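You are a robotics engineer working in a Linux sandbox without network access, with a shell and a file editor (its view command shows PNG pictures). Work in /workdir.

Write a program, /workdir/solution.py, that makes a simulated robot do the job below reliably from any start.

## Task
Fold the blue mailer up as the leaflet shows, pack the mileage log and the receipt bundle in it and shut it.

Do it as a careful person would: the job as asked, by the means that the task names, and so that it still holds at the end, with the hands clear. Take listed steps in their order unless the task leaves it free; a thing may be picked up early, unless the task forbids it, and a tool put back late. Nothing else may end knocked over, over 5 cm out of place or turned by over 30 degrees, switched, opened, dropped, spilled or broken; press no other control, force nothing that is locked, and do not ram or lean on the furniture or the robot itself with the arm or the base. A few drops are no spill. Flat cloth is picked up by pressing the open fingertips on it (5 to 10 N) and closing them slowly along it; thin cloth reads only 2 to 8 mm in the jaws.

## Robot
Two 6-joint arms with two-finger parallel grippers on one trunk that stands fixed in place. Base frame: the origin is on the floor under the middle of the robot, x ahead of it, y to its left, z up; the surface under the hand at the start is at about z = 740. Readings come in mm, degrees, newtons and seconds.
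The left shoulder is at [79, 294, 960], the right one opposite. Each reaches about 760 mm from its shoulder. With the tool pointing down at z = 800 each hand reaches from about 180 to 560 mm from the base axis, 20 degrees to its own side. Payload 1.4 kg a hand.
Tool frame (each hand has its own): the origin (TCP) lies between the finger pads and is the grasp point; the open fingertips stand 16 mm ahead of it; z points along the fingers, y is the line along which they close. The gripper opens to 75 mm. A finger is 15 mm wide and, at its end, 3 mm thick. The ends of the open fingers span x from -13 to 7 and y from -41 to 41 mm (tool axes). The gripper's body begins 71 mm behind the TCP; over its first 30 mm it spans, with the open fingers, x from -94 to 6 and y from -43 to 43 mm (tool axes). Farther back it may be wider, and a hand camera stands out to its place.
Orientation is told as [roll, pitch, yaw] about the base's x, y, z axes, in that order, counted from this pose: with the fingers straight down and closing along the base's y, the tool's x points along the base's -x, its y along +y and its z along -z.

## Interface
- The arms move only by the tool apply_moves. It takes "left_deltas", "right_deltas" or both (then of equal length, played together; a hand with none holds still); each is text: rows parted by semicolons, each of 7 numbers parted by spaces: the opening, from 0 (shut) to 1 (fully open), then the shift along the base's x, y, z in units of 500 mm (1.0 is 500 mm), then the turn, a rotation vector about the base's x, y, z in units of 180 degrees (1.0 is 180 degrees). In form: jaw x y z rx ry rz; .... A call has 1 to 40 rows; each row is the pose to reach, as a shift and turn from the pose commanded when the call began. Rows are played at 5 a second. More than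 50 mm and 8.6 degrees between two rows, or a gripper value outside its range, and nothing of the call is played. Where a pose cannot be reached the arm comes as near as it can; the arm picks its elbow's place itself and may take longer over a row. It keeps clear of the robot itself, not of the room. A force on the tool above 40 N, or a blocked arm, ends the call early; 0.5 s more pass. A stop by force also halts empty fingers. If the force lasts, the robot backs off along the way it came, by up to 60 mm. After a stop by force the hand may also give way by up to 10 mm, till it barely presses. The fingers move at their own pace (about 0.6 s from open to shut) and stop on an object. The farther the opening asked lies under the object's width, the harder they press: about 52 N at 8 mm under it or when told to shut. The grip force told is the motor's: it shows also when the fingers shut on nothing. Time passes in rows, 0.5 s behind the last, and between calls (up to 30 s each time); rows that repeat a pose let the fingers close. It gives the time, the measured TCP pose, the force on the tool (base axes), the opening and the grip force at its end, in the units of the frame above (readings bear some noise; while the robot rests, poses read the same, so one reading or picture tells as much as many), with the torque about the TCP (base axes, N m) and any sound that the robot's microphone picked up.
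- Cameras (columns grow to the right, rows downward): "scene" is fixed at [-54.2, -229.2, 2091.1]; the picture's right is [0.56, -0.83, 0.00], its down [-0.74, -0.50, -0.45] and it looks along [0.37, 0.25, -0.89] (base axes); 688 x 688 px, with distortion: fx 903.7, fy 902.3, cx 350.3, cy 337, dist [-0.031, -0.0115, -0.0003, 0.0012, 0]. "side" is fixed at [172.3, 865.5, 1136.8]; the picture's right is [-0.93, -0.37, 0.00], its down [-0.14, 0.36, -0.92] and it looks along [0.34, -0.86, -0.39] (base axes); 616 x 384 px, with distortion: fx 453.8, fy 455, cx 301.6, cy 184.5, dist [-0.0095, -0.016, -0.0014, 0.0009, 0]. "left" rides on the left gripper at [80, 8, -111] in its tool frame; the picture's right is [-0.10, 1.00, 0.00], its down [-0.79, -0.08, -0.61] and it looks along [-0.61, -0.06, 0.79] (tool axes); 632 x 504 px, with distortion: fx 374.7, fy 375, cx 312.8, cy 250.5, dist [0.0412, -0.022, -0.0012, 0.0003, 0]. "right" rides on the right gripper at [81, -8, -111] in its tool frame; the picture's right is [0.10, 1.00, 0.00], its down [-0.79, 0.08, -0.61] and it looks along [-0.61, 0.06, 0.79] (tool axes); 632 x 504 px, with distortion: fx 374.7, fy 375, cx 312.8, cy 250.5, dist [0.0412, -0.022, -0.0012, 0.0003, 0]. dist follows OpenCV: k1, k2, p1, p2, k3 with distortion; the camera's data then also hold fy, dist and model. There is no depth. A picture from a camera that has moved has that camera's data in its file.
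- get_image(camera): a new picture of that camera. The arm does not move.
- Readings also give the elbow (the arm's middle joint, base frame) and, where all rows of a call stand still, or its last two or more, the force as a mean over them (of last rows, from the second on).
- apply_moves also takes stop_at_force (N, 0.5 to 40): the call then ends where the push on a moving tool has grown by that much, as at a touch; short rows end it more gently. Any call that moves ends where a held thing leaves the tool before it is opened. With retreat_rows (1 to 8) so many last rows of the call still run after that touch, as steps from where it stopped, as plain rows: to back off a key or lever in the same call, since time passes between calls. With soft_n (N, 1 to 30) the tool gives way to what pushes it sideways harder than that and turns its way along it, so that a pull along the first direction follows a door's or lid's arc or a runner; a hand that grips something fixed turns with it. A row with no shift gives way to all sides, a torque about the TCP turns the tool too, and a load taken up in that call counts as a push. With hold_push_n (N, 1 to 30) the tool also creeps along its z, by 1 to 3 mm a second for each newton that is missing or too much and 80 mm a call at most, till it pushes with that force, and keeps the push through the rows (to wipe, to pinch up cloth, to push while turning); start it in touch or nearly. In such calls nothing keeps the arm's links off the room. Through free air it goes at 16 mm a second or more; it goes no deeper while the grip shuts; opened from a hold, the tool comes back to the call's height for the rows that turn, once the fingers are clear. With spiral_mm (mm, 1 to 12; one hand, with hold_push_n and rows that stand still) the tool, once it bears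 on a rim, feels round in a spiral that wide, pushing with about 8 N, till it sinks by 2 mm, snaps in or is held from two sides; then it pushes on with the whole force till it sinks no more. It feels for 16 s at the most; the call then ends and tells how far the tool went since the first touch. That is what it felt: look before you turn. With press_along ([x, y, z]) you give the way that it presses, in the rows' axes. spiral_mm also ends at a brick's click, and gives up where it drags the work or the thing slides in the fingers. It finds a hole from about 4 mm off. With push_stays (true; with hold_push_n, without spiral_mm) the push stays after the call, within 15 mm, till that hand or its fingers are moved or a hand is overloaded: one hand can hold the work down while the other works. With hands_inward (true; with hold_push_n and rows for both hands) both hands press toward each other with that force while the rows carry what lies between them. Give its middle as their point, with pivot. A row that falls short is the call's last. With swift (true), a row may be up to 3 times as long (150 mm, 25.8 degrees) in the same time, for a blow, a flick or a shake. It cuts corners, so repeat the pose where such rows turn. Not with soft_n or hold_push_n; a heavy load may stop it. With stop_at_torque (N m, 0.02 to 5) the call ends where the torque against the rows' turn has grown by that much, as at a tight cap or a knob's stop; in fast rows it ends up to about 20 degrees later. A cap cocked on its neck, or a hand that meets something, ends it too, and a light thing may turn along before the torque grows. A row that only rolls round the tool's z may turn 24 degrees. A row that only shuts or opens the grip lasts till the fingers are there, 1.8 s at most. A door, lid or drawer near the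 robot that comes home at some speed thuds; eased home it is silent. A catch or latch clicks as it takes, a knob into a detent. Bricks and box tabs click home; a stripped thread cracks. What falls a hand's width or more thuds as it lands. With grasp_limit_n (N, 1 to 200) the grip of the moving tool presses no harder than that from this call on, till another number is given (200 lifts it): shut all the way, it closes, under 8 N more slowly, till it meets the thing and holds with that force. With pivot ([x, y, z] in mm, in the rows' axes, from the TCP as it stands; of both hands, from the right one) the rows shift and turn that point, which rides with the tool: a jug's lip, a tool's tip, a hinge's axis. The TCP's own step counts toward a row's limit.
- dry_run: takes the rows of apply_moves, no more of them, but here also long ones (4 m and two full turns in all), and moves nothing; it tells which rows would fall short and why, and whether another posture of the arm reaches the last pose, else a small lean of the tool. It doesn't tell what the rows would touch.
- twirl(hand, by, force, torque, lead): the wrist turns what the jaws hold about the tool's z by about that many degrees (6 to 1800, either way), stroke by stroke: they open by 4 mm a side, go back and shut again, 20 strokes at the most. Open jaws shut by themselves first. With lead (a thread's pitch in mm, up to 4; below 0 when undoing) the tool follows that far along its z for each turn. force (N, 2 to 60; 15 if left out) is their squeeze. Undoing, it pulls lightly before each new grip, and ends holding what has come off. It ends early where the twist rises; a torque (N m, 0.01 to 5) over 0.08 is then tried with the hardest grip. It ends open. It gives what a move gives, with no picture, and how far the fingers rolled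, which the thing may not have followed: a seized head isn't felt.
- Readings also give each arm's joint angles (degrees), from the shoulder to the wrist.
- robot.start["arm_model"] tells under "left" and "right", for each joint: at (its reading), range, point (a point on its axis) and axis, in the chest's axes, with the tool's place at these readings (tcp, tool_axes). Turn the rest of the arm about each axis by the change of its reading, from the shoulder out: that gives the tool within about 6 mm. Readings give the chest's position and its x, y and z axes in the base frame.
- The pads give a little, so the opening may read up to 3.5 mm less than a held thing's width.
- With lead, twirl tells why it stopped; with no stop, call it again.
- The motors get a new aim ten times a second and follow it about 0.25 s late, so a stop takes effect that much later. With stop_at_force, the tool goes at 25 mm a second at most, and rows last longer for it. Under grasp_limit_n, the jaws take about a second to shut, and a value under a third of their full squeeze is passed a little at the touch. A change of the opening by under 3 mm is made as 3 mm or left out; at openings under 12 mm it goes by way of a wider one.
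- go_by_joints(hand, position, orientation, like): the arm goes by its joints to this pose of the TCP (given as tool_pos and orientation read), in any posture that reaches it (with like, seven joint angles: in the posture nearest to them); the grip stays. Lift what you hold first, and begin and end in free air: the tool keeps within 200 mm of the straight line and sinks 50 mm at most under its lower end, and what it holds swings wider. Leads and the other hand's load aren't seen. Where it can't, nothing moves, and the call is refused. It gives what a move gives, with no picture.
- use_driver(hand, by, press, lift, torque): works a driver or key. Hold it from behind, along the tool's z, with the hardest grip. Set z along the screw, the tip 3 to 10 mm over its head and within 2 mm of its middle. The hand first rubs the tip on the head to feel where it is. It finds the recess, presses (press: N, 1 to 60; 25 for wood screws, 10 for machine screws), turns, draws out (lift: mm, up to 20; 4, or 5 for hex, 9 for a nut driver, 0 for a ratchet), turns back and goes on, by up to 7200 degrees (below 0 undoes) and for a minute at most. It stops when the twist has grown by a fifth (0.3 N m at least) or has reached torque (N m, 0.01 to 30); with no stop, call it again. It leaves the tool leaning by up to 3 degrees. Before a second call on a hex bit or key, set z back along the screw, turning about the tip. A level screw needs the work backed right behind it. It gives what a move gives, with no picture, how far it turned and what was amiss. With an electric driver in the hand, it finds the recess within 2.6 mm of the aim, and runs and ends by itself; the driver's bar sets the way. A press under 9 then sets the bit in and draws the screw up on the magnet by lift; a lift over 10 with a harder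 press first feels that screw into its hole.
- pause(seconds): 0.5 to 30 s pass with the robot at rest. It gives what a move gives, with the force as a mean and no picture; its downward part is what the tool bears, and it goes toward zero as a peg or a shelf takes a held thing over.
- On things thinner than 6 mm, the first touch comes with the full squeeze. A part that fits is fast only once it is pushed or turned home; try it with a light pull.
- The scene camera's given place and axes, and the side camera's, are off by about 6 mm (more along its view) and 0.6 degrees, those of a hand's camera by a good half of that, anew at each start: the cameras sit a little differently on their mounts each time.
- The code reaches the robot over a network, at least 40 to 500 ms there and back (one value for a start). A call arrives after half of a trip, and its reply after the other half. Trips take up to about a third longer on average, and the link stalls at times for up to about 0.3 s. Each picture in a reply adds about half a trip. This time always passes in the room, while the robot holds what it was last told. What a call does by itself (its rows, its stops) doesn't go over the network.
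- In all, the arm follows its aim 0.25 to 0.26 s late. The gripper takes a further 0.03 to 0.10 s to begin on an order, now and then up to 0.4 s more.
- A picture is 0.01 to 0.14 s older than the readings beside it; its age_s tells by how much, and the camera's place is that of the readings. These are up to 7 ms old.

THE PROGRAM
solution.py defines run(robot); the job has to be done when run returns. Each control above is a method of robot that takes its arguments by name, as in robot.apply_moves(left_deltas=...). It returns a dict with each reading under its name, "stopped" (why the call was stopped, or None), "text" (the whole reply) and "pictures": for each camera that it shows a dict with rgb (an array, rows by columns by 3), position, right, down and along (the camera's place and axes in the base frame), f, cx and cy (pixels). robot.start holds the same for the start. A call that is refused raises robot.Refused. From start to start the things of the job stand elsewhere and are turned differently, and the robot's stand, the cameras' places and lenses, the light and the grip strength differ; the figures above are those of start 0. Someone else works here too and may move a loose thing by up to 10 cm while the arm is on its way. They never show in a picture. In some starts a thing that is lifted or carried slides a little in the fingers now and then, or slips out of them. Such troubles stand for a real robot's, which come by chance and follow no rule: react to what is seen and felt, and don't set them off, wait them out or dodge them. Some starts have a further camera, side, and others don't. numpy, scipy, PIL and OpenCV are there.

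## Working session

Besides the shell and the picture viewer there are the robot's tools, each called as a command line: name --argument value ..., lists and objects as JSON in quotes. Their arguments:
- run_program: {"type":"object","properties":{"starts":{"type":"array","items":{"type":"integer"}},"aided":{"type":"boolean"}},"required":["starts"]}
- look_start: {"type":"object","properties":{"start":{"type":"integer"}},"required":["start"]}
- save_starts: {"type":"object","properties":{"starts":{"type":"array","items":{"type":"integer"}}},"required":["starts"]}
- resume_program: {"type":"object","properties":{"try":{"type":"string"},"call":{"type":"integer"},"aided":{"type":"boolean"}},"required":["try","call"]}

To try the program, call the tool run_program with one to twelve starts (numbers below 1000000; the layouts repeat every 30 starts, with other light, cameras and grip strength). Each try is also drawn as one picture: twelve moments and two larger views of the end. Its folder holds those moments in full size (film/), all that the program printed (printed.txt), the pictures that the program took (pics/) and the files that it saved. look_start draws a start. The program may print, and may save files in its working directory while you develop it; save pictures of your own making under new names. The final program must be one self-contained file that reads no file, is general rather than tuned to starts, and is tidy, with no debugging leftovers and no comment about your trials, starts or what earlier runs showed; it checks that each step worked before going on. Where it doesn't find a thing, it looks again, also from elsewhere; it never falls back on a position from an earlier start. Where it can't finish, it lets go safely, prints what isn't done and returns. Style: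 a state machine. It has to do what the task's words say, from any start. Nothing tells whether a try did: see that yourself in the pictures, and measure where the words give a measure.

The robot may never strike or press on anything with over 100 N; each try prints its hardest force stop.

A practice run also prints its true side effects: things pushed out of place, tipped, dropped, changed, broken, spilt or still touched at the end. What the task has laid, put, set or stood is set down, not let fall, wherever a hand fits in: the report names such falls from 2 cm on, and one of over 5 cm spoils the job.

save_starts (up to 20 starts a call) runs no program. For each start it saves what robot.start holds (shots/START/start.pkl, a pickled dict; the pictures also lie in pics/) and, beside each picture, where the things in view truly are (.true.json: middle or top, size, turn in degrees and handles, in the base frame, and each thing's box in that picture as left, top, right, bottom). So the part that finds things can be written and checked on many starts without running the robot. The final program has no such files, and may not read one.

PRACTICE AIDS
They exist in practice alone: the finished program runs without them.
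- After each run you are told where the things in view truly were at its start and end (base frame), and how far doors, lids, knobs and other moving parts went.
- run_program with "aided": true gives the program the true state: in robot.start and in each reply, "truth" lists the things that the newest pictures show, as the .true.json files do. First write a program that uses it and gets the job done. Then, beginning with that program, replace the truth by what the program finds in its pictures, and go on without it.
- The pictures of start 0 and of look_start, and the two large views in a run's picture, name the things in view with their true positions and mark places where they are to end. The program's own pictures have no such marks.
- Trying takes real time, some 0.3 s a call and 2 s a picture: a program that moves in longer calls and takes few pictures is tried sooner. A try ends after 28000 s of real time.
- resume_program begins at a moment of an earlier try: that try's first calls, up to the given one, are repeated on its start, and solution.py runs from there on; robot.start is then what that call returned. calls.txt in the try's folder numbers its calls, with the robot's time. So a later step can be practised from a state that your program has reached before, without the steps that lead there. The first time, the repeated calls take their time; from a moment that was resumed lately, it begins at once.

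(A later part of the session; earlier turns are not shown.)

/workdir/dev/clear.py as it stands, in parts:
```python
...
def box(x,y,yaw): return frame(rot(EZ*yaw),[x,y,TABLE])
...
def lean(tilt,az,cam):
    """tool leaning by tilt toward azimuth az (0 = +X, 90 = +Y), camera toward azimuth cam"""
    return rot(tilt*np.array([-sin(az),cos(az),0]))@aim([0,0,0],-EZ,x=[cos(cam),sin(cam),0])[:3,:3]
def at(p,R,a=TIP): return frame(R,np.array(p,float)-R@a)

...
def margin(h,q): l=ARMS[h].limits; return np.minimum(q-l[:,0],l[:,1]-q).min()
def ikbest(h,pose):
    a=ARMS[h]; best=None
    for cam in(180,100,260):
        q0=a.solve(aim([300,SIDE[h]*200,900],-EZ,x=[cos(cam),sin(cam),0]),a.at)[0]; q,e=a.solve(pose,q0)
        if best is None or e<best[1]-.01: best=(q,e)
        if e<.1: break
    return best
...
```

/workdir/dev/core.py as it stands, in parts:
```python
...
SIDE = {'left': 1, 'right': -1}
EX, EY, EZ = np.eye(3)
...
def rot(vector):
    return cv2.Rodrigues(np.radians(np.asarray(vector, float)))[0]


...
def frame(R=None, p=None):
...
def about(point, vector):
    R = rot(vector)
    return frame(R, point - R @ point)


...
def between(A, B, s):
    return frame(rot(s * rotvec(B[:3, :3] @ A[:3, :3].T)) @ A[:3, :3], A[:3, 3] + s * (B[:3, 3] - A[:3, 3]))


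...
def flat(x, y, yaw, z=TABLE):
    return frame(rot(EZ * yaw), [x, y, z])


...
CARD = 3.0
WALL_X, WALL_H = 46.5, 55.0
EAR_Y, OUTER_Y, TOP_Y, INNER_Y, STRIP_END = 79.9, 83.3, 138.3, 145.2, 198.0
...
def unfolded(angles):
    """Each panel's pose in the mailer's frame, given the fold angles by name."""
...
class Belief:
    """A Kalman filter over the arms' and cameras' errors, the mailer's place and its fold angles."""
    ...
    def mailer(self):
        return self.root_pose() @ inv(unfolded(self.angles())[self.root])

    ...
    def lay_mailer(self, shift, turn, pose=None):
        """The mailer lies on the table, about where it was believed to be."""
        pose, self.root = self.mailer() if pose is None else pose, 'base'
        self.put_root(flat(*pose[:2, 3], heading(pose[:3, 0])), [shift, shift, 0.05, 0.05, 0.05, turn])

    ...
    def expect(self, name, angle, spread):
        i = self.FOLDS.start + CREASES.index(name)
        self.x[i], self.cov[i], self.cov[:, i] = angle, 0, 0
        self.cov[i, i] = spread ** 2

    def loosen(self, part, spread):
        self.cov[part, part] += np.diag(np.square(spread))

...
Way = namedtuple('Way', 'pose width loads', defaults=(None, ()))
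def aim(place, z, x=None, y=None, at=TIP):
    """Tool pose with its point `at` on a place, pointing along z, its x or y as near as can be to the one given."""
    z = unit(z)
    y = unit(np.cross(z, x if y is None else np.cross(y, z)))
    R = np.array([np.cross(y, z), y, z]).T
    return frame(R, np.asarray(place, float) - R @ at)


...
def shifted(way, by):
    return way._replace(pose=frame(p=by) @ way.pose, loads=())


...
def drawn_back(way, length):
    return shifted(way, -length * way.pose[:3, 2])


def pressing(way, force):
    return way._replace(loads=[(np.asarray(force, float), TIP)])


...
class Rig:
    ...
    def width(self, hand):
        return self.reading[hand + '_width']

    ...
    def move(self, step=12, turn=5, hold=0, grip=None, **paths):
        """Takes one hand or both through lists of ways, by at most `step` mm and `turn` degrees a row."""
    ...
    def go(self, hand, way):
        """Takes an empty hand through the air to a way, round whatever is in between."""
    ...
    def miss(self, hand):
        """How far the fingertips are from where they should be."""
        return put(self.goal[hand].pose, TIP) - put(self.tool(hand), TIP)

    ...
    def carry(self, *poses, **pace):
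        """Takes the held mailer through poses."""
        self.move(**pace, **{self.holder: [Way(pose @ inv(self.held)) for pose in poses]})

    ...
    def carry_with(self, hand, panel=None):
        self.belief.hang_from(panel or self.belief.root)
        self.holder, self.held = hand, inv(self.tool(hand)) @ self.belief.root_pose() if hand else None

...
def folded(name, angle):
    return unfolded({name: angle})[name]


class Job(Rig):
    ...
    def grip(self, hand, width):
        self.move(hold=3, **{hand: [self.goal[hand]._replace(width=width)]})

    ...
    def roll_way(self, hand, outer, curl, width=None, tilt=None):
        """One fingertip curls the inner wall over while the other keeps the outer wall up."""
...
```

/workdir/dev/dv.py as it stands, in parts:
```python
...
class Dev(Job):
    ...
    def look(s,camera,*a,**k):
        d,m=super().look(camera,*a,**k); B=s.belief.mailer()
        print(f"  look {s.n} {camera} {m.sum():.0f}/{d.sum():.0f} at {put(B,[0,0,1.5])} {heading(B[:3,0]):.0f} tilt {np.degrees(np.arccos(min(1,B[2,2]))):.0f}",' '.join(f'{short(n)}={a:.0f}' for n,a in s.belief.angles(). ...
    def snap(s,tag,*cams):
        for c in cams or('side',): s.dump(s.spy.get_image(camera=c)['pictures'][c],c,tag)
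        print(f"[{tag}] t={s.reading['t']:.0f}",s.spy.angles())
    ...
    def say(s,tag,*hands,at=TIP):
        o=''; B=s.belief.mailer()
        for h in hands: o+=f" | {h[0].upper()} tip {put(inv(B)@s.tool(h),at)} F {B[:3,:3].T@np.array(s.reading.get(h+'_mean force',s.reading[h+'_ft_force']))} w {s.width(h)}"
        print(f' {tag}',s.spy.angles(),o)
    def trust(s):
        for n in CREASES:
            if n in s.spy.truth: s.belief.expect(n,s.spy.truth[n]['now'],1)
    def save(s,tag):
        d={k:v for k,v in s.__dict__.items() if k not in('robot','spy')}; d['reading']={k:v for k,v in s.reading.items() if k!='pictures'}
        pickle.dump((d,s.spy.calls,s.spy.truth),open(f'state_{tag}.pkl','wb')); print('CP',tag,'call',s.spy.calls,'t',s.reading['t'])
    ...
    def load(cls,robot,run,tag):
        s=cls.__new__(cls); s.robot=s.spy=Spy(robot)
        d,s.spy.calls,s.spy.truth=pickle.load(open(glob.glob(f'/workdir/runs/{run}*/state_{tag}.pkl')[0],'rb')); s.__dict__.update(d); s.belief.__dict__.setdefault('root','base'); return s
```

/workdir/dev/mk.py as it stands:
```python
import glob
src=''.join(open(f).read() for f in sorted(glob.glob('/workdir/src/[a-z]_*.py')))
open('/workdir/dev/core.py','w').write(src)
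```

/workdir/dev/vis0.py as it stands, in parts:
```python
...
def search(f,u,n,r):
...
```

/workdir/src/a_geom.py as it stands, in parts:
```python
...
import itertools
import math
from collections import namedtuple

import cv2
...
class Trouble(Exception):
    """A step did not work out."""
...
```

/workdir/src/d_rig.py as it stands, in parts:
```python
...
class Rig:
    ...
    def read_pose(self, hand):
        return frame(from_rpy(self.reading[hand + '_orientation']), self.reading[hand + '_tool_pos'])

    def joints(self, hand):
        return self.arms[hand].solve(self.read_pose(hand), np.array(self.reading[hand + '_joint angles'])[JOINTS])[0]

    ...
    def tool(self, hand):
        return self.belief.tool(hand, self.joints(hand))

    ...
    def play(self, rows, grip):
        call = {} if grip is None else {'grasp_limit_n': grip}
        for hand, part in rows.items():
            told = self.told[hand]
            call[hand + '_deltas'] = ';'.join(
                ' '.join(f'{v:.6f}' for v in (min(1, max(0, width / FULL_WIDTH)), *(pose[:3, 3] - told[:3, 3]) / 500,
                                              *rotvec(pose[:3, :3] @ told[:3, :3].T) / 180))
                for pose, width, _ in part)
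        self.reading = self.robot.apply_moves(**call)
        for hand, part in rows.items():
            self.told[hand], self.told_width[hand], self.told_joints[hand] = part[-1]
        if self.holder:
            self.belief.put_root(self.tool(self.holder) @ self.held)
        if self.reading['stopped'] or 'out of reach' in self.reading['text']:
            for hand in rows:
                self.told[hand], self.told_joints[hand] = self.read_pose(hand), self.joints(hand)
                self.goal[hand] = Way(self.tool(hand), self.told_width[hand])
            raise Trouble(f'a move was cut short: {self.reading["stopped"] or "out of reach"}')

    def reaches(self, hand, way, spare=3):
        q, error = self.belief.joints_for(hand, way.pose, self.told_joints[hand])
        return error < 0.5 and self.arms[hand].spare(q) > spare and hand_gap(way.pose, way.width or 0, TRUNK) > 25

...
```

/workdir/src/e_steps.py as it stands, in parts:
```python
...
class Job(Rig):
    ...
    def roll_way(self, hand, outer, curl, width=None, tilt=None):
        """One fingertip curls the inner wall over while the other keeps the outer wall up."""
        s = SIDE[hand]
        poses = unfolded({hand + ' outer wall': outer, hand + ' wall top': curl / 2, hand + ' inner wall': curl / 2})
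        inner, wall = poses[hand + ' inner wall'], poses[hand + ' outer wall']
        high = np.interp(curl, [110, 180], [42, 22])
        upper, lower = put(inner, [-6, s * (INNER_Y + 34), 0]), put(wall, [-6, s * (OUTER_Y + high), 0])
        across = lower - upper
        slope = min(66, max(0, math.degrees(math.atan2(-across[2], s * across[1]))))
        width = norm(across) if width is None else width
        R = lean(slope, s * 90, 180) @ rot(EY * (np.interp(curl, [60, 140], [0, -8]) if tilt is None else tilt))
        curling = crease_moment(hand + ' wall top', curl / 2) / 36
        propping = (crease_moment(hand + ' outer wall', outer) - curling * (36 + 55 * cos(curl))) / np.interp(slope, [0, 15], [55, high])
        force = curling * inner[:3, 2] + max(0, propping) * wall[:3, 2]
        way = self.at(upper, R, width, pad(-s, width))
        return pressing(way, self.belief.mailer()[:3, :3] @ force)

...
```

View /workdir/pics/v.png

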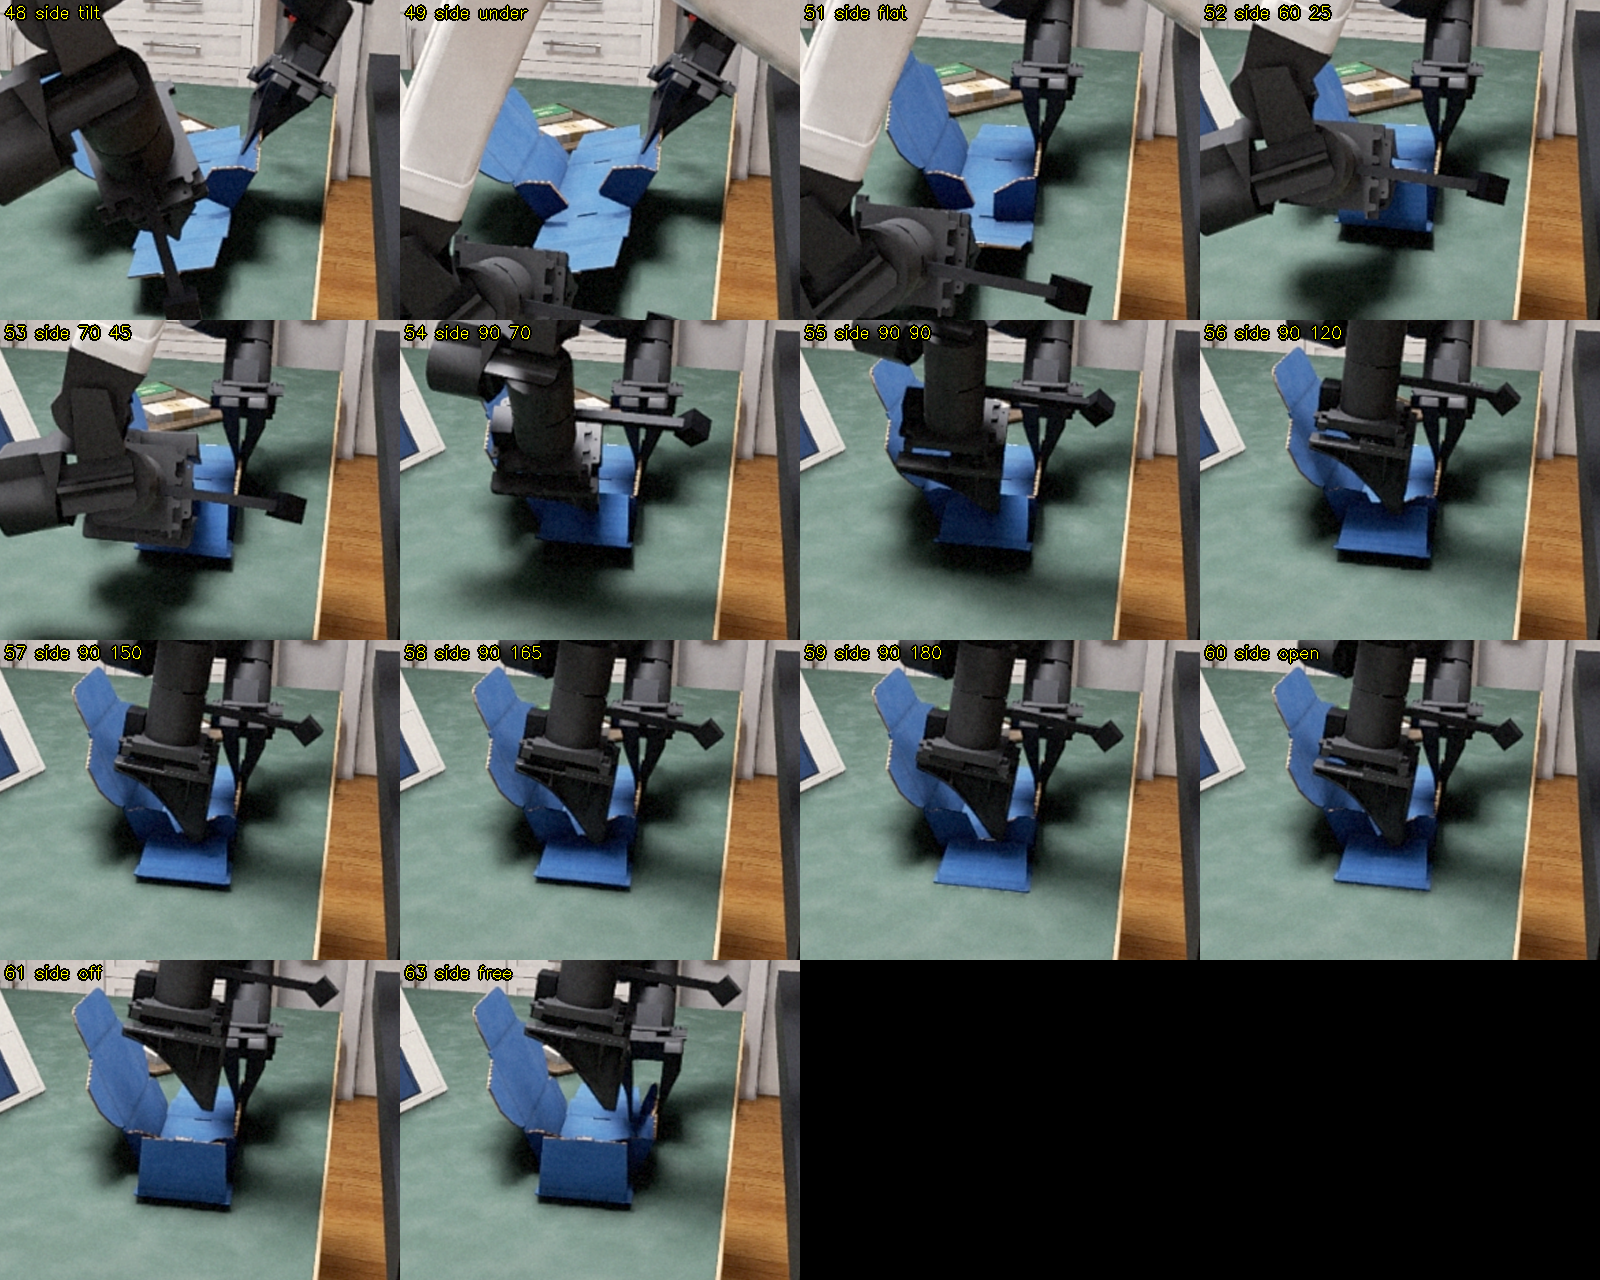

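```bash
cd /workdir/dev; cat > exp.py <<'E'
from dv import *
def strip_pose(hand,o,t,i,depth=INNER_Y+6):
    s=SIDE[hand]
    return unfolded({hand+' outer wall':o,hand+' wall top':t,hand+' inner wall':i})[hand+' inner wall']@aim([-6,s*depth,CARD/2],-s*EY,x=-EX)
def run(robot):
    g=Dev.load(robot,'044','ears'); b=g.belief; g.trust(); h='left'
    g.move(left=[drawn_back(g.goal[h],50)]); g.carry_with('right','front wall')
    B=flat(360,110,0); up=frame(p=55*EZ)@B@about([0,-48,0],EX*22)
    g.carry(frame(p=15*EZ)@b.mailer()@folded('front wall',85),up@folded('front wall',55),hold=1); b.expect('front wall',55,8); b.loosen(Belief.PLACE,[4,4,4,2,2,2]); g.look('scene'); g.snap('up')
    P=lambda box,o,t,i,w=0,d=INNER_Y+6:Way(box@strip_pose(h,o,t,i,d),w)
    M=b.mailer()
    g.go(h,P(M,0,0,0,50,225)); g.look('left'); M=b.mailer()
    g.move(left=[P(M,0,0,0,50,190),P(M,0,0,0,24)],step=8,hold=1); g.grip(h,0); g.snap('pinched'); g.say('',h)
    def both(box,fw,*a): return Way(box@folded('front wall',fw)@inv(g.held)),P(box,*a)
    R,L=zip(both(between(up,B,.4),65,6,10,15),both(between(up,B,.8),75,8,15,30),both(B,78,8,18,45))
    g.move(right=R,left=L,step=8); g.move(right=[pressing(g.goal['right'],-6*EZ)],hold=1)
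    b.expect('front wall',78,3); b.lay_mailer(4,2); g.holder=None; g.snap('down'); g.say('',h,'right')
    g.move(left=[P(B,8,20,60),P(B,8,22,80)],hold=1); g.snap('curl'); g.say('',h)
    g.move(left=[P(B,25,18,65),P(B,45,14,50),P(B,68,5,38)],hold=1,step=8); g.snap('raised'); g.say('',h)
    g.grip(h,30); g.move(left=[drawn_back(g.goal[h],65)]); g.snap('free'); g.trust(); b.lay_mailer(6,3); g.look('scene'); g.save('curled')
    def st(o,c):
        b.expect('left outer wall',o,1); b.expect('left wall top',c/2,1); b.expect('left inner wall',c/2,1); g.snap(f'{o} {c}'); print('   miss',g.miss(h),'w',g.width(h),g.reading['left_gripper_force'])
    w=g.roll_way(h,30,45,30); g.move(left=[shifted(w,[0,45,70]),shifted(w,[0,30,0]),w])
    for A in([(45,70),(60,90)],[(75,100),(88,105)],[(90,120),(90,135)],[(90,150),(90,165)]):
        if A[0]==(90,120): g.carry_with('right','front wall'); g.move(right=[pressing(Way(b.mailer()@folded('front wall',90)@inv(g.held)),-6*EZ)]); g.holder=None; g.save('half')
        g.move(left=[g.roll_way(h,*a) for a in A],step=6,turn=4,hold=1); st(*A[-1])
    g.move(left=[g.roll_way(h,90,180,0)],hold=5,grip=25); st(90,180)
    g.move(left=[g.goal[h]._replace(width=35,loads=())],hold=3,grip=200); g.snap('open')
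    g.move(left=[drawn_back(g.goal[h],70)]); g.snap('off','side','left')
    g.move(right=[g.goal['right']._replace(width=30,loads=())],hold=3); g.snap('free'); g.save('rolled')
E
python3 fake.py
```

```text
up t=233  L [-39.8 214.7 -51.3] q[-26  25 112  67  48 -95]:   R [-55.4 -49.5  12.5] q[ 62  25 139 -38 101 -31]: fw=-3f gap 182Traceback (most recent call last):
  File "/workdir/dev/fake.py", line 36, in <module>
    import exp; exp.FAKE=True; t=time.time(); exp.run(Fake()); print('cpu',round(time.time()-t,1))
                                              ~~~~~~~^^^^^^^^
  File "/workdir/dev/exp.py", line 12, in run
    g.go(h,P(M,0,0,0,50,225)); g.look('left'); M=b.mailer()
    ~~~~^^^^^^^^^^^^^^^^^^^^^
  File "/workdir/dev/core.py", line 773, in go
    raise Trouble(f'the {hand} hand finds no clear way to {way.pose[:3, 3].round()}')
core.Trouble: the left hand finds no clear way to [355. 329. 905.]
```

```bash
cd /workdir/dev; cat > t1.py <<'E'
from clear import *
for z in (770,830,900):
  for x in (300,360):
    print('z',z,'x',x)
    for az in (80,90,105,120):
        o=f'  az{az}: '
        for y in (180,240,300,360,420):
            best=0
            for tilt in range(30,95,5):
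                q,e=ikbest('left',at([x,y,z],lean(tilt,az,az+90)))
                if e<.5 and margin('left',q)>3: best=tilt
            o+=f'y{y}:{best} '
        print(o)
E
python3 t1.py
```

```text
z 770 x 300
  az80: y180:80 y240:75 y300:70 y360:60 y420:50 
  az90: y180:85 y240:80 y300:75 y360:65 y420:55 
  az105: y180:85 y240:85 y300:80 y360:75 y420:65 
  az120: y180:75 y240:85 y300:85 y360:80 y420:75 
z 770 x 360
  az80: y180:75 y240:70 y300:60 y360:55 y420:45 
  az90: y180:85 y240:75 y300:70 y360:60 y420:50 
  az105: y180:85 y240:85 y300:80 y360:70 y420:60 
  az120: y180:75 y240:85 y300:85 y360:80 y420:75 
z 830 x 300
  az80: y180:80 y240:70 y300:65 y360:55 y420:45 
  az90: y180:85 y240:80 y300:70 y360:60 y420:50 
  az105: y180:85 y240:85 y300:80 y360:70 y420:60 
  az120: y180:80 y240:85 y300:85 y360:80 y420:70 
z 830 x 360
  az80: y180:75 y240:65 y300:55 y360:45 y420:35 
  az90: y180:80 y240:75 y300:65 y360:55 y420:45 
  az105: y180:85 y240:85 y300:75 y360:70 y420:55 
  az120: y180:80 y240:85 y300:85 y360:80 y420:70 
z 900 x 300
  az80: y180:75 y240:60 y300:50 y360:40 y420:30 
  az90: y180:80 y240:70 y300:60 y360:45 y420:35 
  az105: y180:85 y240:80 y300:70 y360:60 y420:45 
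  az120: y180:85 y240:85 y300:80 y360:75 y420:60 
z 900 x 360
  az80: y180:70 y240:55 y300:45 y360:35 y420:0 
  az90: y180:80 y240:70 y300:55 y360:40 y420:30 
  az105: y180:85 y240:80 y300:70 y360:60 y420:45 
  az120: y180:85 y240:85 y300:85 y360:75 y420:65 
```

```bash
cd /workdir/dev; sed -i 's/B=flat(360,110,0); up=frame(p=55\*EZ)@B@about(\[0,-48,0\],EX\*22)/B=flat(350,160,0); up=flat(360,60,12,TABLE+80)@about([0,-48,0],EX*20)/; s/g.carry(frame(p=15\*EZ)@b.mailer()@folded(.front wall.,85),/g.carry(frame(p=15*EZ)@b.mailer()@folded("front wall",85),frame(p=70*EZ)@b.mailer()@folded("front wall",65),/; s/both(between(up,B,.4),65,6,10,15),both(between(up,B,.8),75,8,15,30),both(B,78,8,18,45)/both(between(up,B,.3),60,6,10,15),both(frame(p=30*EZ)@B,70,8,15,35),both(B,78,8,18,45)/' exp.py; python3 fake.py
```

```text
up t=235  R [-55.4 -49.5  12.5] q[ 49  10 149 -32  81 -47]: fw=-3f gap 215
pinched t=243  L [ -6.  151.2   1.5] q[-14  21 129  36  22  -8]: liw=-3f  R [-55.4 -49.5  12.5] q[ 49  10 149 -32  81 -47]: fw=-3f gap 134
 t=243  L [ -6.  151.2   1.5] q[-14  21 129  36  22  -8]: liw=-3f  R [-55.4 -49.5  12.5] q[ 49  10 149 -32  81 -47]: fw=-3f gap 134
down t=250  L [ -6.  145.9  17.9] q[-11  32 117  33  73 -11]:   R [-50.4 -49.5  15.2] q[ 61  46  96  20  89 -28]: fw=-3f gap 86
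 t=250  L [ -6.  145.9  17.9] q[-11  32 117  33  73 -11]:   R [-50.4 -49.5  15.2] q[ 61  46  96  20  89 -28]: fw=-3f gap 86
curl t=252  L [ -6.  141.7  18.2] q[ 11  32 117  32 111  12]: l=-2b llw=-12b  R [-50.4 -49.5  15.2] q[ 61  46  96  20  89 -28]: fw=-3f gap 32
 t=252  L [ -6.  141.7  18.2] q[ 11  32 117  32 111  12]: l=-2b llw=-12b  R [-50.4 -49.5  15.2] q[ 61  46  96  20  89 -28]: fw=-3f gap 32
raised t=255  L [ -6.  103.8  64.7] q[ 18  27 111  45 112  19]: l=1b tf=4f llw=5b  R [-50.4 -49.5  15.2] q[ 61  46  96  20  89 -28]: fw=-3f gap 33
 t=255  L [ -6.  103.8  64.7] q[ 18  27 111  45 112  19]: l=1b tf=4f llw=5b  R [-50.4 -49.5  15.2] q[ 61  46  96  20  89 -28]: fw=-3f gap 33
free t=259  L [ -6.   80.5 125.4] q[ 22  23 102  60 111  23]:   R [-50.4 -49.5  15.2] q[ 61  46  96  20  89 -28]: fw=-3f gap 35Traceback (most recent call last):
  File "/workdir/dev/fake.py", line 36, in <module>
    import exp; exp.FAKE=True; t=time.time(); exp.run(Fake()); print('cpu',round(time.time()-t,1))
                                              ~~~~~~~^^^^^^^^
  File "/workdir/dev/exp.py", line 23, in run
    w=g.roll_way(h,30,45,30); g.move(left=[shifted(w,[0,45,70]),shifted(w,[0,30,0]),w])
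                              ~~~~~~^^^^^^^^^^^^^^^^^^^^^^^^^^^^^^^^^^^^^^^^^^^^^^^^^^^
  File "/workdir/dev/core.py", line 692, in move
    q = self.order_for(hand, way, last[hand][2])
  File "/workdir/dev/core.py", line 681, in order_for
    raise Trouble(f'the {hand} hand cannot reach {way.pose[:3, 3].round()}')
core.Trouble: the left hand cannot reach [345. 371. 870.]
```

```bash
cd /workdir/dev; sed -i 's/aim(\[-6,s\*depth,CARD\/2\],-s\*EY,x=-EX)/aim([-8,s*depth,CARD\/2],[sin(22),-s*cos(22),0],x=-EX)/; s/w=g.roll_way(h,30,45,30)/w=g.roll_way(h,35,50,30)/; s/\[0,45,70\]/[0,35,70]/' exp.py; sed -i 's/slope = min(66, max/slope = min(45, max/; s/np.interp(curl, \[60, 140\], \[0, -8\])/np.interp(curl, [60, 140], [-12, -20])/' ../src/e_steps.py; python3 mk.py; python3 fake.py
```

```text
up t=235  R [-55.4 -49.5  12.5] q[ 49  10 149 -32  81 -47]: fw=-3f gap 215
pinched t=244  L [ -8.  151.2   1.5] q[-16   2 161 -28  27  39]: liw=-3f  R [-55.4 -49.5  12.5] q[ 49  10 149 -32  81 -47]: fw=-3f gap 117
 t=244  L [ -8.  151.2   1.5] q[-16   2 161 -28  27  39]: liw=-3f  R [-55.4 -49.5  12.5] q[ 49  10 149 -32  81 -47]: fw=-3f gap 117
down t=251  L [ -8.  145.9  17.9] q[-14  17 143   0  69  -7]:   R [-50.4 -49.5  15.2] q[ 61  46  96  20  89 -28]: fw=-3f gap 81
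 t=251  L [ -8.  145.9  17.9] q[-14  17 143   0  69  -7]:   R [-50.4 -49.5  15.2] q[ 61  46  96  20  89 -28]: fw=-3f gap 81
curl t=254  L [ -8.  141.7  18.2] q[ 15  17 143  -1 115   7]:   R [-50.4 -49.5  15.2] q[ 61  46  96  20  89 -28]: fw=-3f gap 27
 t=254  L [ -8.  141.7  18.2] q[ 15  17 143  -1 115   7]:   R [-50.4 -49.5  15.2] q[ 61  46  96  20  89 -28]: fw=-3f gap 27
raised t=257  L [ -8.  103.8  64.7] q[ 23  10 136  17 118  15]:   R [-50.4 -49.5  15.2] q[ 61  46  96  20  89 -28]: fw=-3f gap 16
 t=257  L [ -8.  103.8  64.7] q[ 23  10 136  17 118  15]:   R [-50.4 -49.5  15.2] q[ 61  46  96  20  89 -28]: fw=-3f gap 16
free t=261  L [-32.3  82.2 121. ] q[ 30   0 131  35 120  22]:   R [-50.4 -49.5  15.2] q[ 61  46  96  20  89 -28]: fw=-3f gap 22
60 90 t=269  L [-6.  96.2 58.3] q[-17  24 131  21  45 -10]: low=2f liw=-0f  R [-50.4 -49.5  15.2] q[ 61  46  96  20  89 -28]: fw=-3f gap 70
   miss [0. 0. 0.] w 44.78854406004639 38.0
88 105 t=272  L [-6.  66.3 49. ] q[  6  12 138  11  77  10]: lfe=3f low=-0f lwt=4f liw=-0f  R [-50.4 -49.5  15.2] q[ 61  46  96  20  89 -28]: fw=-3f gap 20
   miss [0. 0. 0.] w 41.39277331228489 38.0
90 135 t=275  L [-6.  68.3 36.2] q[ 14  24 125  23  93  14]: lfe=2f low=0f lwt=2f liw=-0f  R [-50.4 -49.5  15.2] q[ 57  50  86  31  79 -29]: fw=-3f gap 13
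   miss [0. 0. 0.] w 32.97765150050301 38.0
90 165 t=277  L [-6.  75.6 24.9] q[ 13  24 127  19  93  13]: lfe=-1f low=0f lwt=2f liw=-0f  R [-50.4 -49.5  15.2] q[ 57  50  86  31  79 -29]: fw=-3f gap 17
   miss [0. 0. 0.] w 18.805140176156268 38.0
90 180 t=279  L [-6.  74.9 22.5] q[ 13  24 127  19  93  13]: lfe=4f low=-5f lwt=-7f liw=-3f  R [-50.4 -49.5  15.2] q[ 57  50  86  31  79 -29]: fw=-3f gap 17
   miss [0. 0. 0.] w 2.0 38.0
open t=281  L [-6.  74.9 22.5] q[ 13  24 127  19  93  13]: lfe=-5f  R [-50.4 -49.5  15.2] q[ 57  50  86  31  79 -29]: fw=-3f gap 18
off t=283  L [-29.9  74.9  88.3] q[ 13  12 124  34  93  13]:   R [-50.4 -49.5  15.2] q[ 57  50  86  31  79 -29]: fw=-3f gap 21
free t=285  L [-29.9  74.9  88.3] q[ 13  12 124  34  93  13]:   R [-50.4 -49.5  15.2] q[ 57  48  85  29  78 -29]:  gap 12
cpu 0.2
```

```bash
cd /workdir/dev; python3 - <<'E'
s=open('exp.py').read()
s=s.replace("g.move(left=[drawn_back(g.goal[h],50)]); g.carry_with('right','front wall')","""g.move(left=[drawn_back(g.goal[h],50)]); g.move(right=[g.goal['right']._replace(loads=())],hold=2); g.grip('right',14); b.lay_mailer(8,3); b.expect('front wall',80,6); g.look('scene')
    g.move(right=[g.at([-WALL_X-4,-64,20],lean(33,-90,-90)@rot(EX*0))],step=8,hold=1); g.grip('right',0); b.lay_mailer(6,2); b.expect('front wall',90,3); g.look('scene'); g.carry_with('right','front wall')""")
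open('exp.py','w').write(s)
E
python3 fake.py | cut -c1-200 | grep -v miss
```

```text
up t=241  R [-60.4 -64.   14.4] q[ 40  14 157 -49  64 -50]: fw=-6f rfe=-5f gap 262
pinched t=250  L [ -8.  151.2   1.5] q[-16   2 161 -28  27  39]: liw=-3f  R [-60.4 -64.   14.4] q[ 40  14 157 -49  64 -50]: fw=-6f rfe=-5f gap 136
 t=250  L [ -8.  151.2   1.5] q[-16   2 161 -28  27  39]: liw=-3f  R [-60.4 -64.   14.4] q[ 40  14 157 -49  64 -50]: fw=-6f rfe=-5f gap 136
down t=258  L [ -8.  145.9  17.9] q[-14  17 143   0  69  -7]:   R [-54.3 -64.   18.8] q[ 58  38 113   2  82 -31]: fw=-5f rfe=-5f gap 141
 t=258  L [ -8.  145.9  17.9] q[-14  17 143   0  69  -7]:   R [-54.3 -64.   18.8] q[ 58  38 113   2  82 -31]: fw=-5f rfe=-5f gap 141
curl t=260  L [ -8.  141.7  18.2] q[ 15  17 143  -1 115   7]:   R [-54.3 -64.   18.8] q[ 58  38 113   2  82 -31]: fw=-5f rfe=-5f gap 42
 t=260  L [ -8.  141.7  18.2] q[ 15  17 143  -1 115   7]:   R [-54.3 -64.   18.8] q[ 58  38 113   2  82 -31]: fw=-5f rfe=-5f gap 42
raised t=263  L [ -8.  103.8  64.7] q[ 23  10 136  17 118  15]:   R [-54.3 -64.   18.8] q[ 58  38 113   2  82 -31]: fw=-5f rfe=-5f gap 33
 t=263  L [ -8.  103.8  64.7] q[ 23  10 136  17 118  15]:   R [-54.3 -64.   18.8] q[ 58  38 113   2  82 -31]: fw=-5f rfe=-5f gap 33
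free t=267  L [-32.3  82.2 121. ] q[ 30   0 131  35 120  22]:   R [-54.3 -64.   18.8] q[ 58  38 113   2  82 -31]: fw=-5f rfe=-5f gap 32
60 90 t=275  L [-6.  96.2 58.3] q[-17  24 131  21  45 -10]: low=2f liw=-0f  R [-54.3 -64.   18.8] q[ 58  38 113   2  82 -31]: fw=-5f rfe=-5f gap 89
88 105 t=278  L [-6.  66.3 49. ] q[  6  12 138  11  77  10]: lfe=3f low=-0f lwt=4f liw=-0f  R [-54.3 -64.   18.8] q[ 58  38 113   2  82 -31]: fw=-5f rfe=-5f gap 61
90 135 t=282  L [-6.  68.3 36.2] q[ 14  24 125  23  93  14]: lfe=2f low=0f lwt=2f liw=-0f  R [-54.3 -64.   18.8] q[ 53  42 104  13  72 -30]: fw=-6f rfe=-5f gap 38
90 165 t=283  L [-6.  75.6 24.9] q[ 13  24 127  19  93  13]: lfe=-1f low=0f lwt=2f liw=-0f  R [-54.3 -64.   18.8] q[ 53  42 104  13  72 -30]: fw=-6f rfe=-5f gap 41
90 180 t=285  L [-6.  74.9 22.5] q[ 13  24 127  19  93  13]: lfe=4f low=-5f lwt=-7f liw=-3f  R [-54.3 -64.   18.8] q[ 53  42 104  13  72 -30]: fw=-6f rfe=-5f gap 40
open t=287  L [-6.  74.9 22.5] q[ 13  24 127  19  93  13]: lfe=-5f  R [-54.3 -64.   18.8] q[ 53  42 104  13  72 -30]: fw=-6f rfe=-5f gap 41
off t=289  L [-29.9  74.9  88.3] q[ 13  12 124  34  93  13]:   R [-54.3 -64.   18.8] q[ 53  42 104  13  72 -30]: fw=-6f rfe=-5f gap 35
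free t=291  L [-29.9  74.9  88.3] q[ 13  12 124  34  93  13]:   R [-54.3 -64.   18.8] q[ 53  40 103  11  71 -30]:  gap 37
cpu 0.3
```

```bash
cd /workdir/dev; sed -i 's/-WALL_X-4,-64/-WALL_X-1,-64/' exp.py; python3 fake.py | tail -1
```

```text
cpu 0.2
```

resume_program --try "044" --call 119 --aided true

```text
refused: try: one of 035_start25, 036_start27, 037_start27, 038_start27, 039_start27, 040_start27, 041_start27, 042_start27, 043_start27, 044_start27, 045_start27, 046_start27
```

resume_program --try "044_start27" --call 119 --aided true

```text
start 27: the program ran to its end; ended at 286 s after 35 calls; force stops 0; side effects: records box front is still touched; records box left side is still touched; records box left inner is still touched; picture: runs/047_start27/film.png
truly, at the start (base frame, mm): blue mailer middle [377.0, 93.0, 741.0], turned -98.0 degrees; mileage log middle [536.0, -284.0, 752.0], turned -127.0 degrees; blue mailer inside top [381.0, 93.0, 743.0], turned -98.0 degrees; receipt bundle middle [461.0, -219.0, 752.0], turned -136.0 degrees; blue mailer front wall middle [304.0, 103.0, 741.0], turned to 0.0 degrees (shut 90.0, open 0.0); blue mailer right front ear middle [292.0, 4.0, 741.0], turned to -0.0 degrees (shut 90.0, open 0.0); blue mailer right outer wall middle [362.0, -17.0, 741.0], turned to -0.0 degrees (shut 90.0, open 0.0); blue mailer left front ear middle [319.0, 202.0, 741.0], turned to -0.0 degrees (shut 90.0, open 0.0); blue mailer back wall middle [451.0, 83.0, 741.0], turned to -0.0 degrees (shut 90.0, open 0.0); blue mailer left outer wall middle [392.0, 203.0, 741.0], turned to -0.0 degrees (shut 90.0, open 0.0); blue mailer right wall top middle [358.0, -47.0, 741.0], turned to -0.0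 degrees (shut 90.0, open 0.0); blue mailer right back ear middle [436.0, -15.0, 741.0], turned to 0.0 degrees (shut 90.0, open 0.0); blue mailer left wall top middle [396.0, 234.0, 741.0], turned to -0.0 degrees (shut 90.0, open 0.0); blue mailer right inner wall middle [354.0, -77.0, 741.0], turned to -0.0 degrees (shut 90.0, open 0.0); blue mailer left back ear middle [462.0, 183.0, 741.0], turned to 0.0 degrees (shut 90.0, open 0.0); blue mailer left inner wall middle [400.0, 264.0, 741.0], turned to -0.0 degrees (shut 90.0, open 0.0)
truly, at the end (base frame, mm): blue mailer middle [353.0, 155.0, 742.0], turned -91.0 degrees; mileage log middle [536.0, -284.0, 752.0], turned -127.0 degrees; blue mailer inside top [357.0, 155.0, 743.0], turned -91.0 degrees; receipt bundle middle [461.0, -219.0, 752.0], turned -136.0 degrees; blue mailer left inner wall middle [354.0, 227.0, 777.0], turned to 128.6 degrees (shut 90.0, open 0.0); blue mailer left outer wall middle [354.0, 238.0, 769.0], turned to 90.4 degrees (shut 90.0, open 0.0); blue mailer left front ear middle [327.0, 235.0, 768.0], turned to 89.9 degrees (shut 90.0, open 0.0); blue mailer left wall top middle [354.0, 236.0, 800.0], turned to 34.5 degrees (shut 90.0, open 0.0); blue mailer right front ear middle [304.0, 56.0, 768.0], turned to 0.0 degrees (shut 90.0, open 0.0); blue mailer left back ear middle [394.0, 234.0, 774.0], turned to 89.9 degrees (shut 90.0, open 0.0); blue mailer front wall middle [306.0, 156.0, 769.0], turned to 89.1 degrees (shut 90.0, open 0.0); blue mailer right outer wall middle [351.0, 44.0, 742.0], turned to 0.3 degrees (shut 90.0, open 0.0); blue mailer back wall middle [411.0, 154.0, 766.0], turned to 64.0 degrees (shut 90.0, open 0.0); blue mailer right wall top middle [351.0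, 13.0, 742.0], turned to -0.0 degrees (shut 90.0, open 0.0); blue mailer left lid wing middle [445.0, 245.0, 831.0], turned to -0.0 degrees (shut 90.0, open 0.0); blue mailer right back ear middle [411.0, 54.0, 764.0], turned to -6.3 degrees (shut 90.0, open 0.0)
truly, parts that move: blue mailer front wall turns from 90 (shut) to 0 (open) degrees: 0 at the start, 0 to 89.4 on the way, 89.1 at the end; blue mailer right front ear turns from 90 (shut) to 0 (open) degrees: -0 at the start, -0 to -0 on the way, 0 at the end; blue mailer right outer wall turns from 90 (shut) to 0 (open) degrees: -0 at the start, -0 to 0.7 on the way, 0.3 at the end; blue mailer left front ear turns from 90 (shut) to 0 (open) degrees: -0 at the start, -0 to 89.9 on the way, 89.9 at the end; blue mailer back wall turns from 90 (shut) to 0 (open) degrees: -0 at the start, -0 to 64 on the way, 64 at the end; blue mailer left outer wall turns from 90 (shut) to 0 (open) degrees: -0 at the start, -5.3 to 90.4 on the way, 90.4 at the end; blue mailer right wall top turns from 90 (shut) to 0 (open) degrees: -0 at the start, -0 to -0 on the way, -0 at the end; blue mailer right back ear turns from 90 (shut) to 0 (open) degrees: 0 at the start, -6.3 to 0 on the way, -6.3 at the end
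```

```bash
cd /workdir; ./lg; python3 dev/sheet.py -c side -n 4 -w 400
```

```text
/workdir/runs/047_start27
  look 45 scene 243/248 at [351.8 166.2 741.5] 2 tilt 0 fw=75 bw=62 lfe=76 lbe=72 rbe=-6 | TRUE box [358.0, 165.0, 743.0] 1 tilt 2 fw=73 bw=63 lfe=76 lbe=72 rbe=-6
  look 46 scene 229/232 at [350.5 150.3 741.5] 2 tilt 0 fw=91 bw=62 lfe=76 lbe=72 rbe=-6 | TRUE box [357.0, 148.0, 743.0] 1 tilt 2 fw=88 bw=64 lfe=76 lbe=72 rbe=-6
  look 47 scene 280/285 at [357.1  59.1 832.8] 14 tilt 20 fw=51 bw=62 lfe=76 lbe=72 rbe=-6 | TRUE box [361.0, 56.0, 834.0] 11 tilt 20 fw=48 bw=64 lfe=76 lbe=72 rbe=-6
[up] t=241 box [361.0, 56.0, 834.0] 11 tilt 20 fw=48 bw=64 lfe=76 lbe=72 rbe=-6
  look 49 left 106/119 at [356.9  58.7 831.5] 14 tilt 20 fw=51 bw=62 lfe=76 lbe=72 rbe=-6 | TRUE box [361.0, 56.0, 834.0] 11 tilt 20 fw=48 bw=64 lfe=76 lbe=72 rbe=-6
[pinched] t=252 box [362.0, 55.0, 835.0] 11 tilt 20 fw=50 bw=64 lfe=76 lbe=72 low=-5 lwt=2 liw=3 rbe=-6
  box [362.0, 55.0, 835.0] 11 tilt 20 fw=50 bw=64 lfe=76 lbe=72 low=-5 lwt=2 liw=3 rbe=-6  | L tip [ -5.8 152.3   3.1] F [-0.   0.5  0.8] w 2.2
[down] t=259 box [353.0, 156.0, 742.0] -1 tilt 0 fw=78 bw=64 lfe=76 lbe=72 low=8 lwt=14 liw=48 rbe=-6
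  box [353.0, 156.0, 742.0] -1 tilt 0 fw=78 bw=64 lfe=76 lbe=72 low=8 lwt=14 liw=48 rbe=-6  | L tip [ -2.1 145.2  19.1] F [ 0.1 -1.5  0.5] w 2.2 | R tip [-49.4 -47.9  17.2] F [-0.3  1.6  4.2] w 2.2
[curl] t=262 box [353.0, 155.0, 742.0] -1 tilt 0 fw=78 bw=64 lfe=76 lbe=72 low=8 lwt=12 liw=89 rbe=-6
  box [353.0, 155.0, 742.0] -1 tilt 0 fw=78 bw=64 lfe=76 lbe=72 low=8 lwt=12 liw=89 rbe=-6  | L tip [ -2.4 138.3  17.6] F [0.4 0.2 1.8] w 2.2
[raised] t=265 box [353.0, 155.0, 742.0] -1 tilt 0 fw=78 bw=64 lfe=81 lbe=74 low=62 lwt=3 liw=46 rbe=-6
  box [353.0, 155.0, 742.0] -1 tilt 0 fw=78 bw=64 lfe=81 lbe=74 low=62 lwt=3 liw=46 rbe=-6  | L tip [ -3.  104.7  62.6] F [ 0.3  1.7 -0.2] w 2.2
[free] t=269 box [353.0, 155.0, 741.0] -1 tilt 0 fw=78 bw=64 lfe=76 lbe=72 low=28 lwt=1 liw=45 rbe=-6
  look 55 scene 227/233 at [347.  157.4 741.5] -0 tilt 0 fw=78 bw=64 lfe=76 lbe=72 low=28 liw=45 rbe=-6 | TRUE box [353.0, 155.0, 741.0] -1 tilt 0 fw=78 bw=64 lfe=76 lbe=72 low=28 lwt=1 liw=45 rbe=-6
CP curled call 145 t 269.0
[60 90] t=277 box [353.0, 155.0, 741.0] -1 tilt 0 fw=78 bw=64 lfe=82 lbe=77 low=66 lwt=9 liw=84 rbe=-6
   miss [2.9 0.7 1.3] w 45.9 0.3
[88 105] t=280 box [353.0, 155.0, 741.0] -1 tilt 0 fw=78 bw=64 lfe=90 lbe=90 low=90 lwt=11 liw=99 rbe=-6
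   miss [2.6 4.6 1. ] w 42.9 0.3
CP half call 151 t 281.6
[90 135] t=284 box [353.0, 155.0, 741.0] -1 tilt 0 fw=89 bw=64 lfe=89 lbe=89 low=89 lwt=9 liw=134 rbe=-6
   miss [ 5.9  2.5 -0.4] w 33.8 0.2
   >> 286.0 ['stopped in row 4 (left hand): the held thing left the tool; the commanded pose is now the measured one']
bot)
         ~~~~~~~^^^^^^^
  File "/workdir/dev/exp.py", line 27, in run
    g.move(left=[g.roll_way(h,*a) for a in A],step=6,turn=4,hold=1); st(*A[-1])
    ~~~~~~^^^^^^^^^^^^^^^^^^^^^^^^^^^^^^^^^^^^^^^^^^^^^^^^^^^^^^^^^
  File "/workdir/dev/core.py", line 705, in move
    self.play({hand: rows[hand][first:first + 40] for hand in paths}, grip)
    ~~~~~~~~~^^^^^^^^^^^^^^^^^^^^^^^^^^^^^^^^^^^^^^^^^^^^^^^^^^^^^^^^^^^^^^
  File "/workdir/dev/core.py", line 724, in play
    raise Trouble(f'a move was cut short: {self.reading["stopped"] or "out of reach"}')
core.Trouble: a move was cut short: stopped in row 4 (left hand): the held thing left the tool; the commanded pose is now the measured one

/workdir/runs/047_start27
```

View /workdir/pics/v.png

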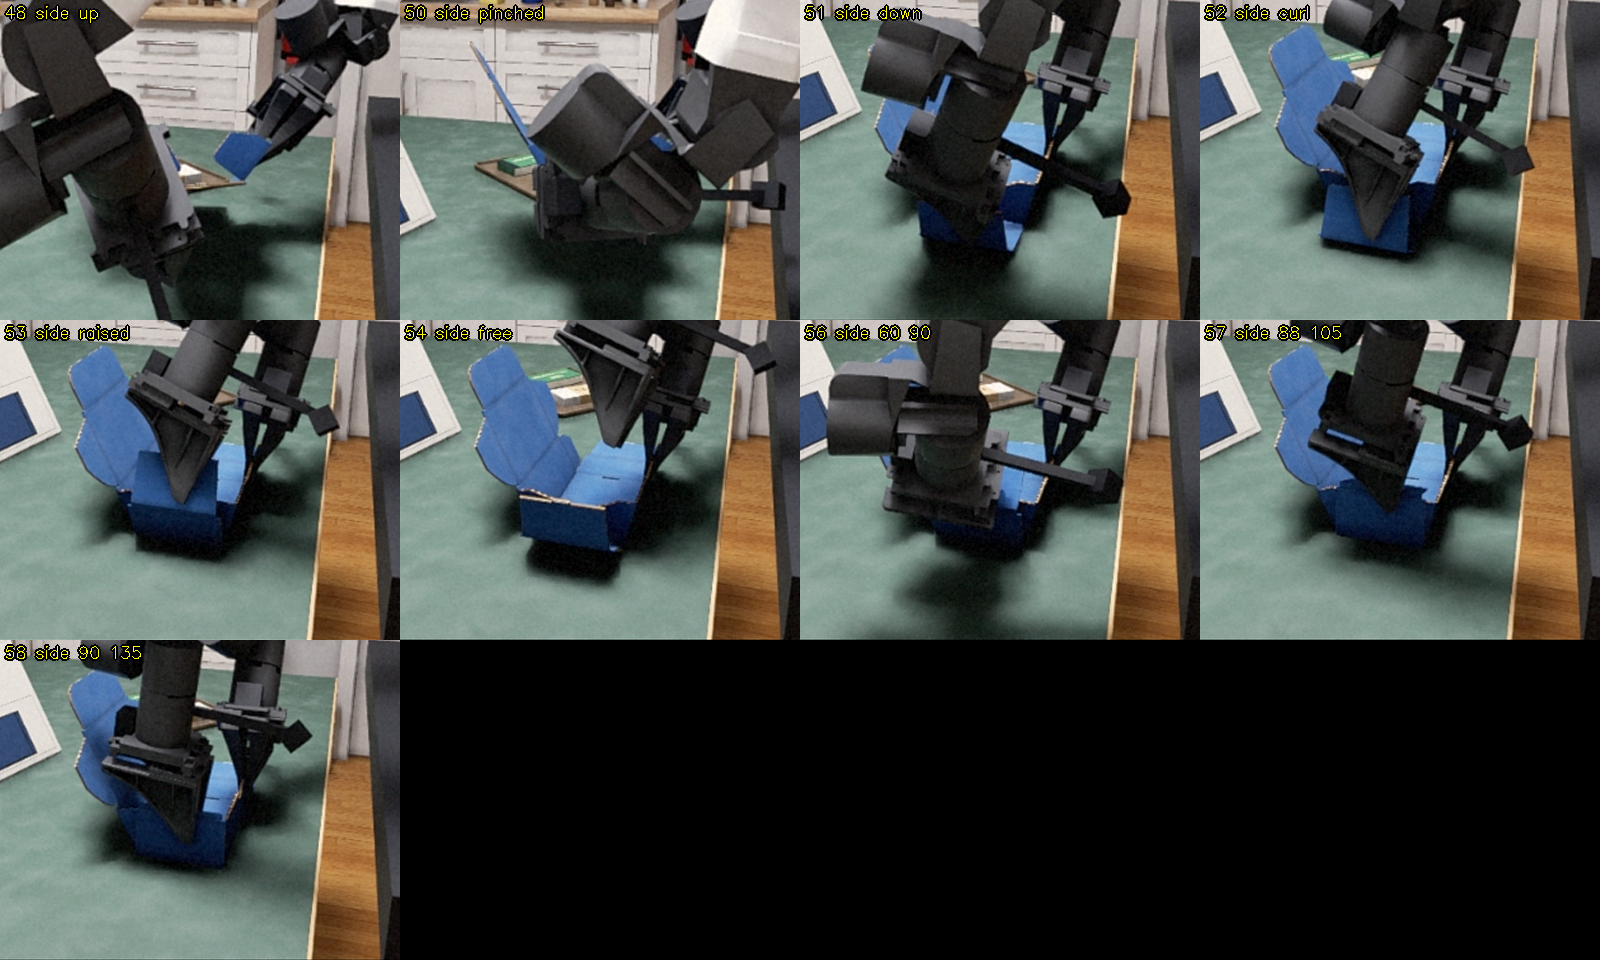

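```bash
cd /workdir/dev; python3 - <<'E'
s=open('../src/d_rig.py').read()
old=s[s.index("        if self.reading['stopped'] or 'out of reach'"):s.index("    def reaches")]
new='''        stopped = self.reading['stopped'] or ('out of reach' if 'out of reach' in self.reading['text'] else None)
        if stopped:
            for hand in rows:
                self.told[hand], self.told_joints[hand] = self.read_pose(hand), self.joints(hand)
            slip = re.search(r'row (\\d+) \\((\\w+) hand\\): the held thing left', stopped)
            if slip and slip[2] != self.holder:
                return self.play({hand: part[max(0, min(int(slip[1]) - 1, len(part) - 2)):] for hand, part in rows.items()}, grip)
            for hand in rows:
                self.goal[hand] = Way(self.tool(hand), self.told_width[hand])
            raise Trouble(f'a move was cut short: {stopped}')

'''
s=s.replace(old,new); open('../src/d_rig.py','w').write(s)
s=open('../src/a_geom.py').read().replace('import math\n','import math\nimport re\n'); open('../src/a_geom.py','w').write(s)
E
python3 mk.py; grep -n "left the tool" ../runs/047_start27/calls.txt | cut -c1-300; cat > exp.py <<'E'
from dv import *
def run(robot):
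    g=Dev.load(robot,'047','half'); b=g.belief; h='left'
    def st(o,c):
        b.expect('left outer wall',o,1); b.expect('left wall top',c/2,1); b.expect('left inner wall',c/2,1); g.snap(f'{o} {c}'); print('   miss',g.miss(h),'w',g.width(h),g.reading['left_gripper_force'])
    for A in([(90,120),(90,135)],[(90,150),(90,165)]):
        g.move(left=[g.roll_way(h,*a) for a in A],step=6,turn=4,hold=1); st(*A[-1])
    g.move(left=[g.roll_way(h,90,180,0)],hold=5,grip=25); st(90,180)
    g.move(left=[g.goal[h]._replace(width=35,loads=())],hold=3,grip=200); g.snap('open')
    g.move(left=[drawn_back(g.goal[h],70)]); g.snap('off','side','left'); g.save('rolled')
    g.move(right=[g.goal['right']._replace(width=30,loads=())],hold=3); g.snap('free','side','scene'); g.save('free')
E
python3 fake.py | tail -1
```

```text
cpu 0.1
```

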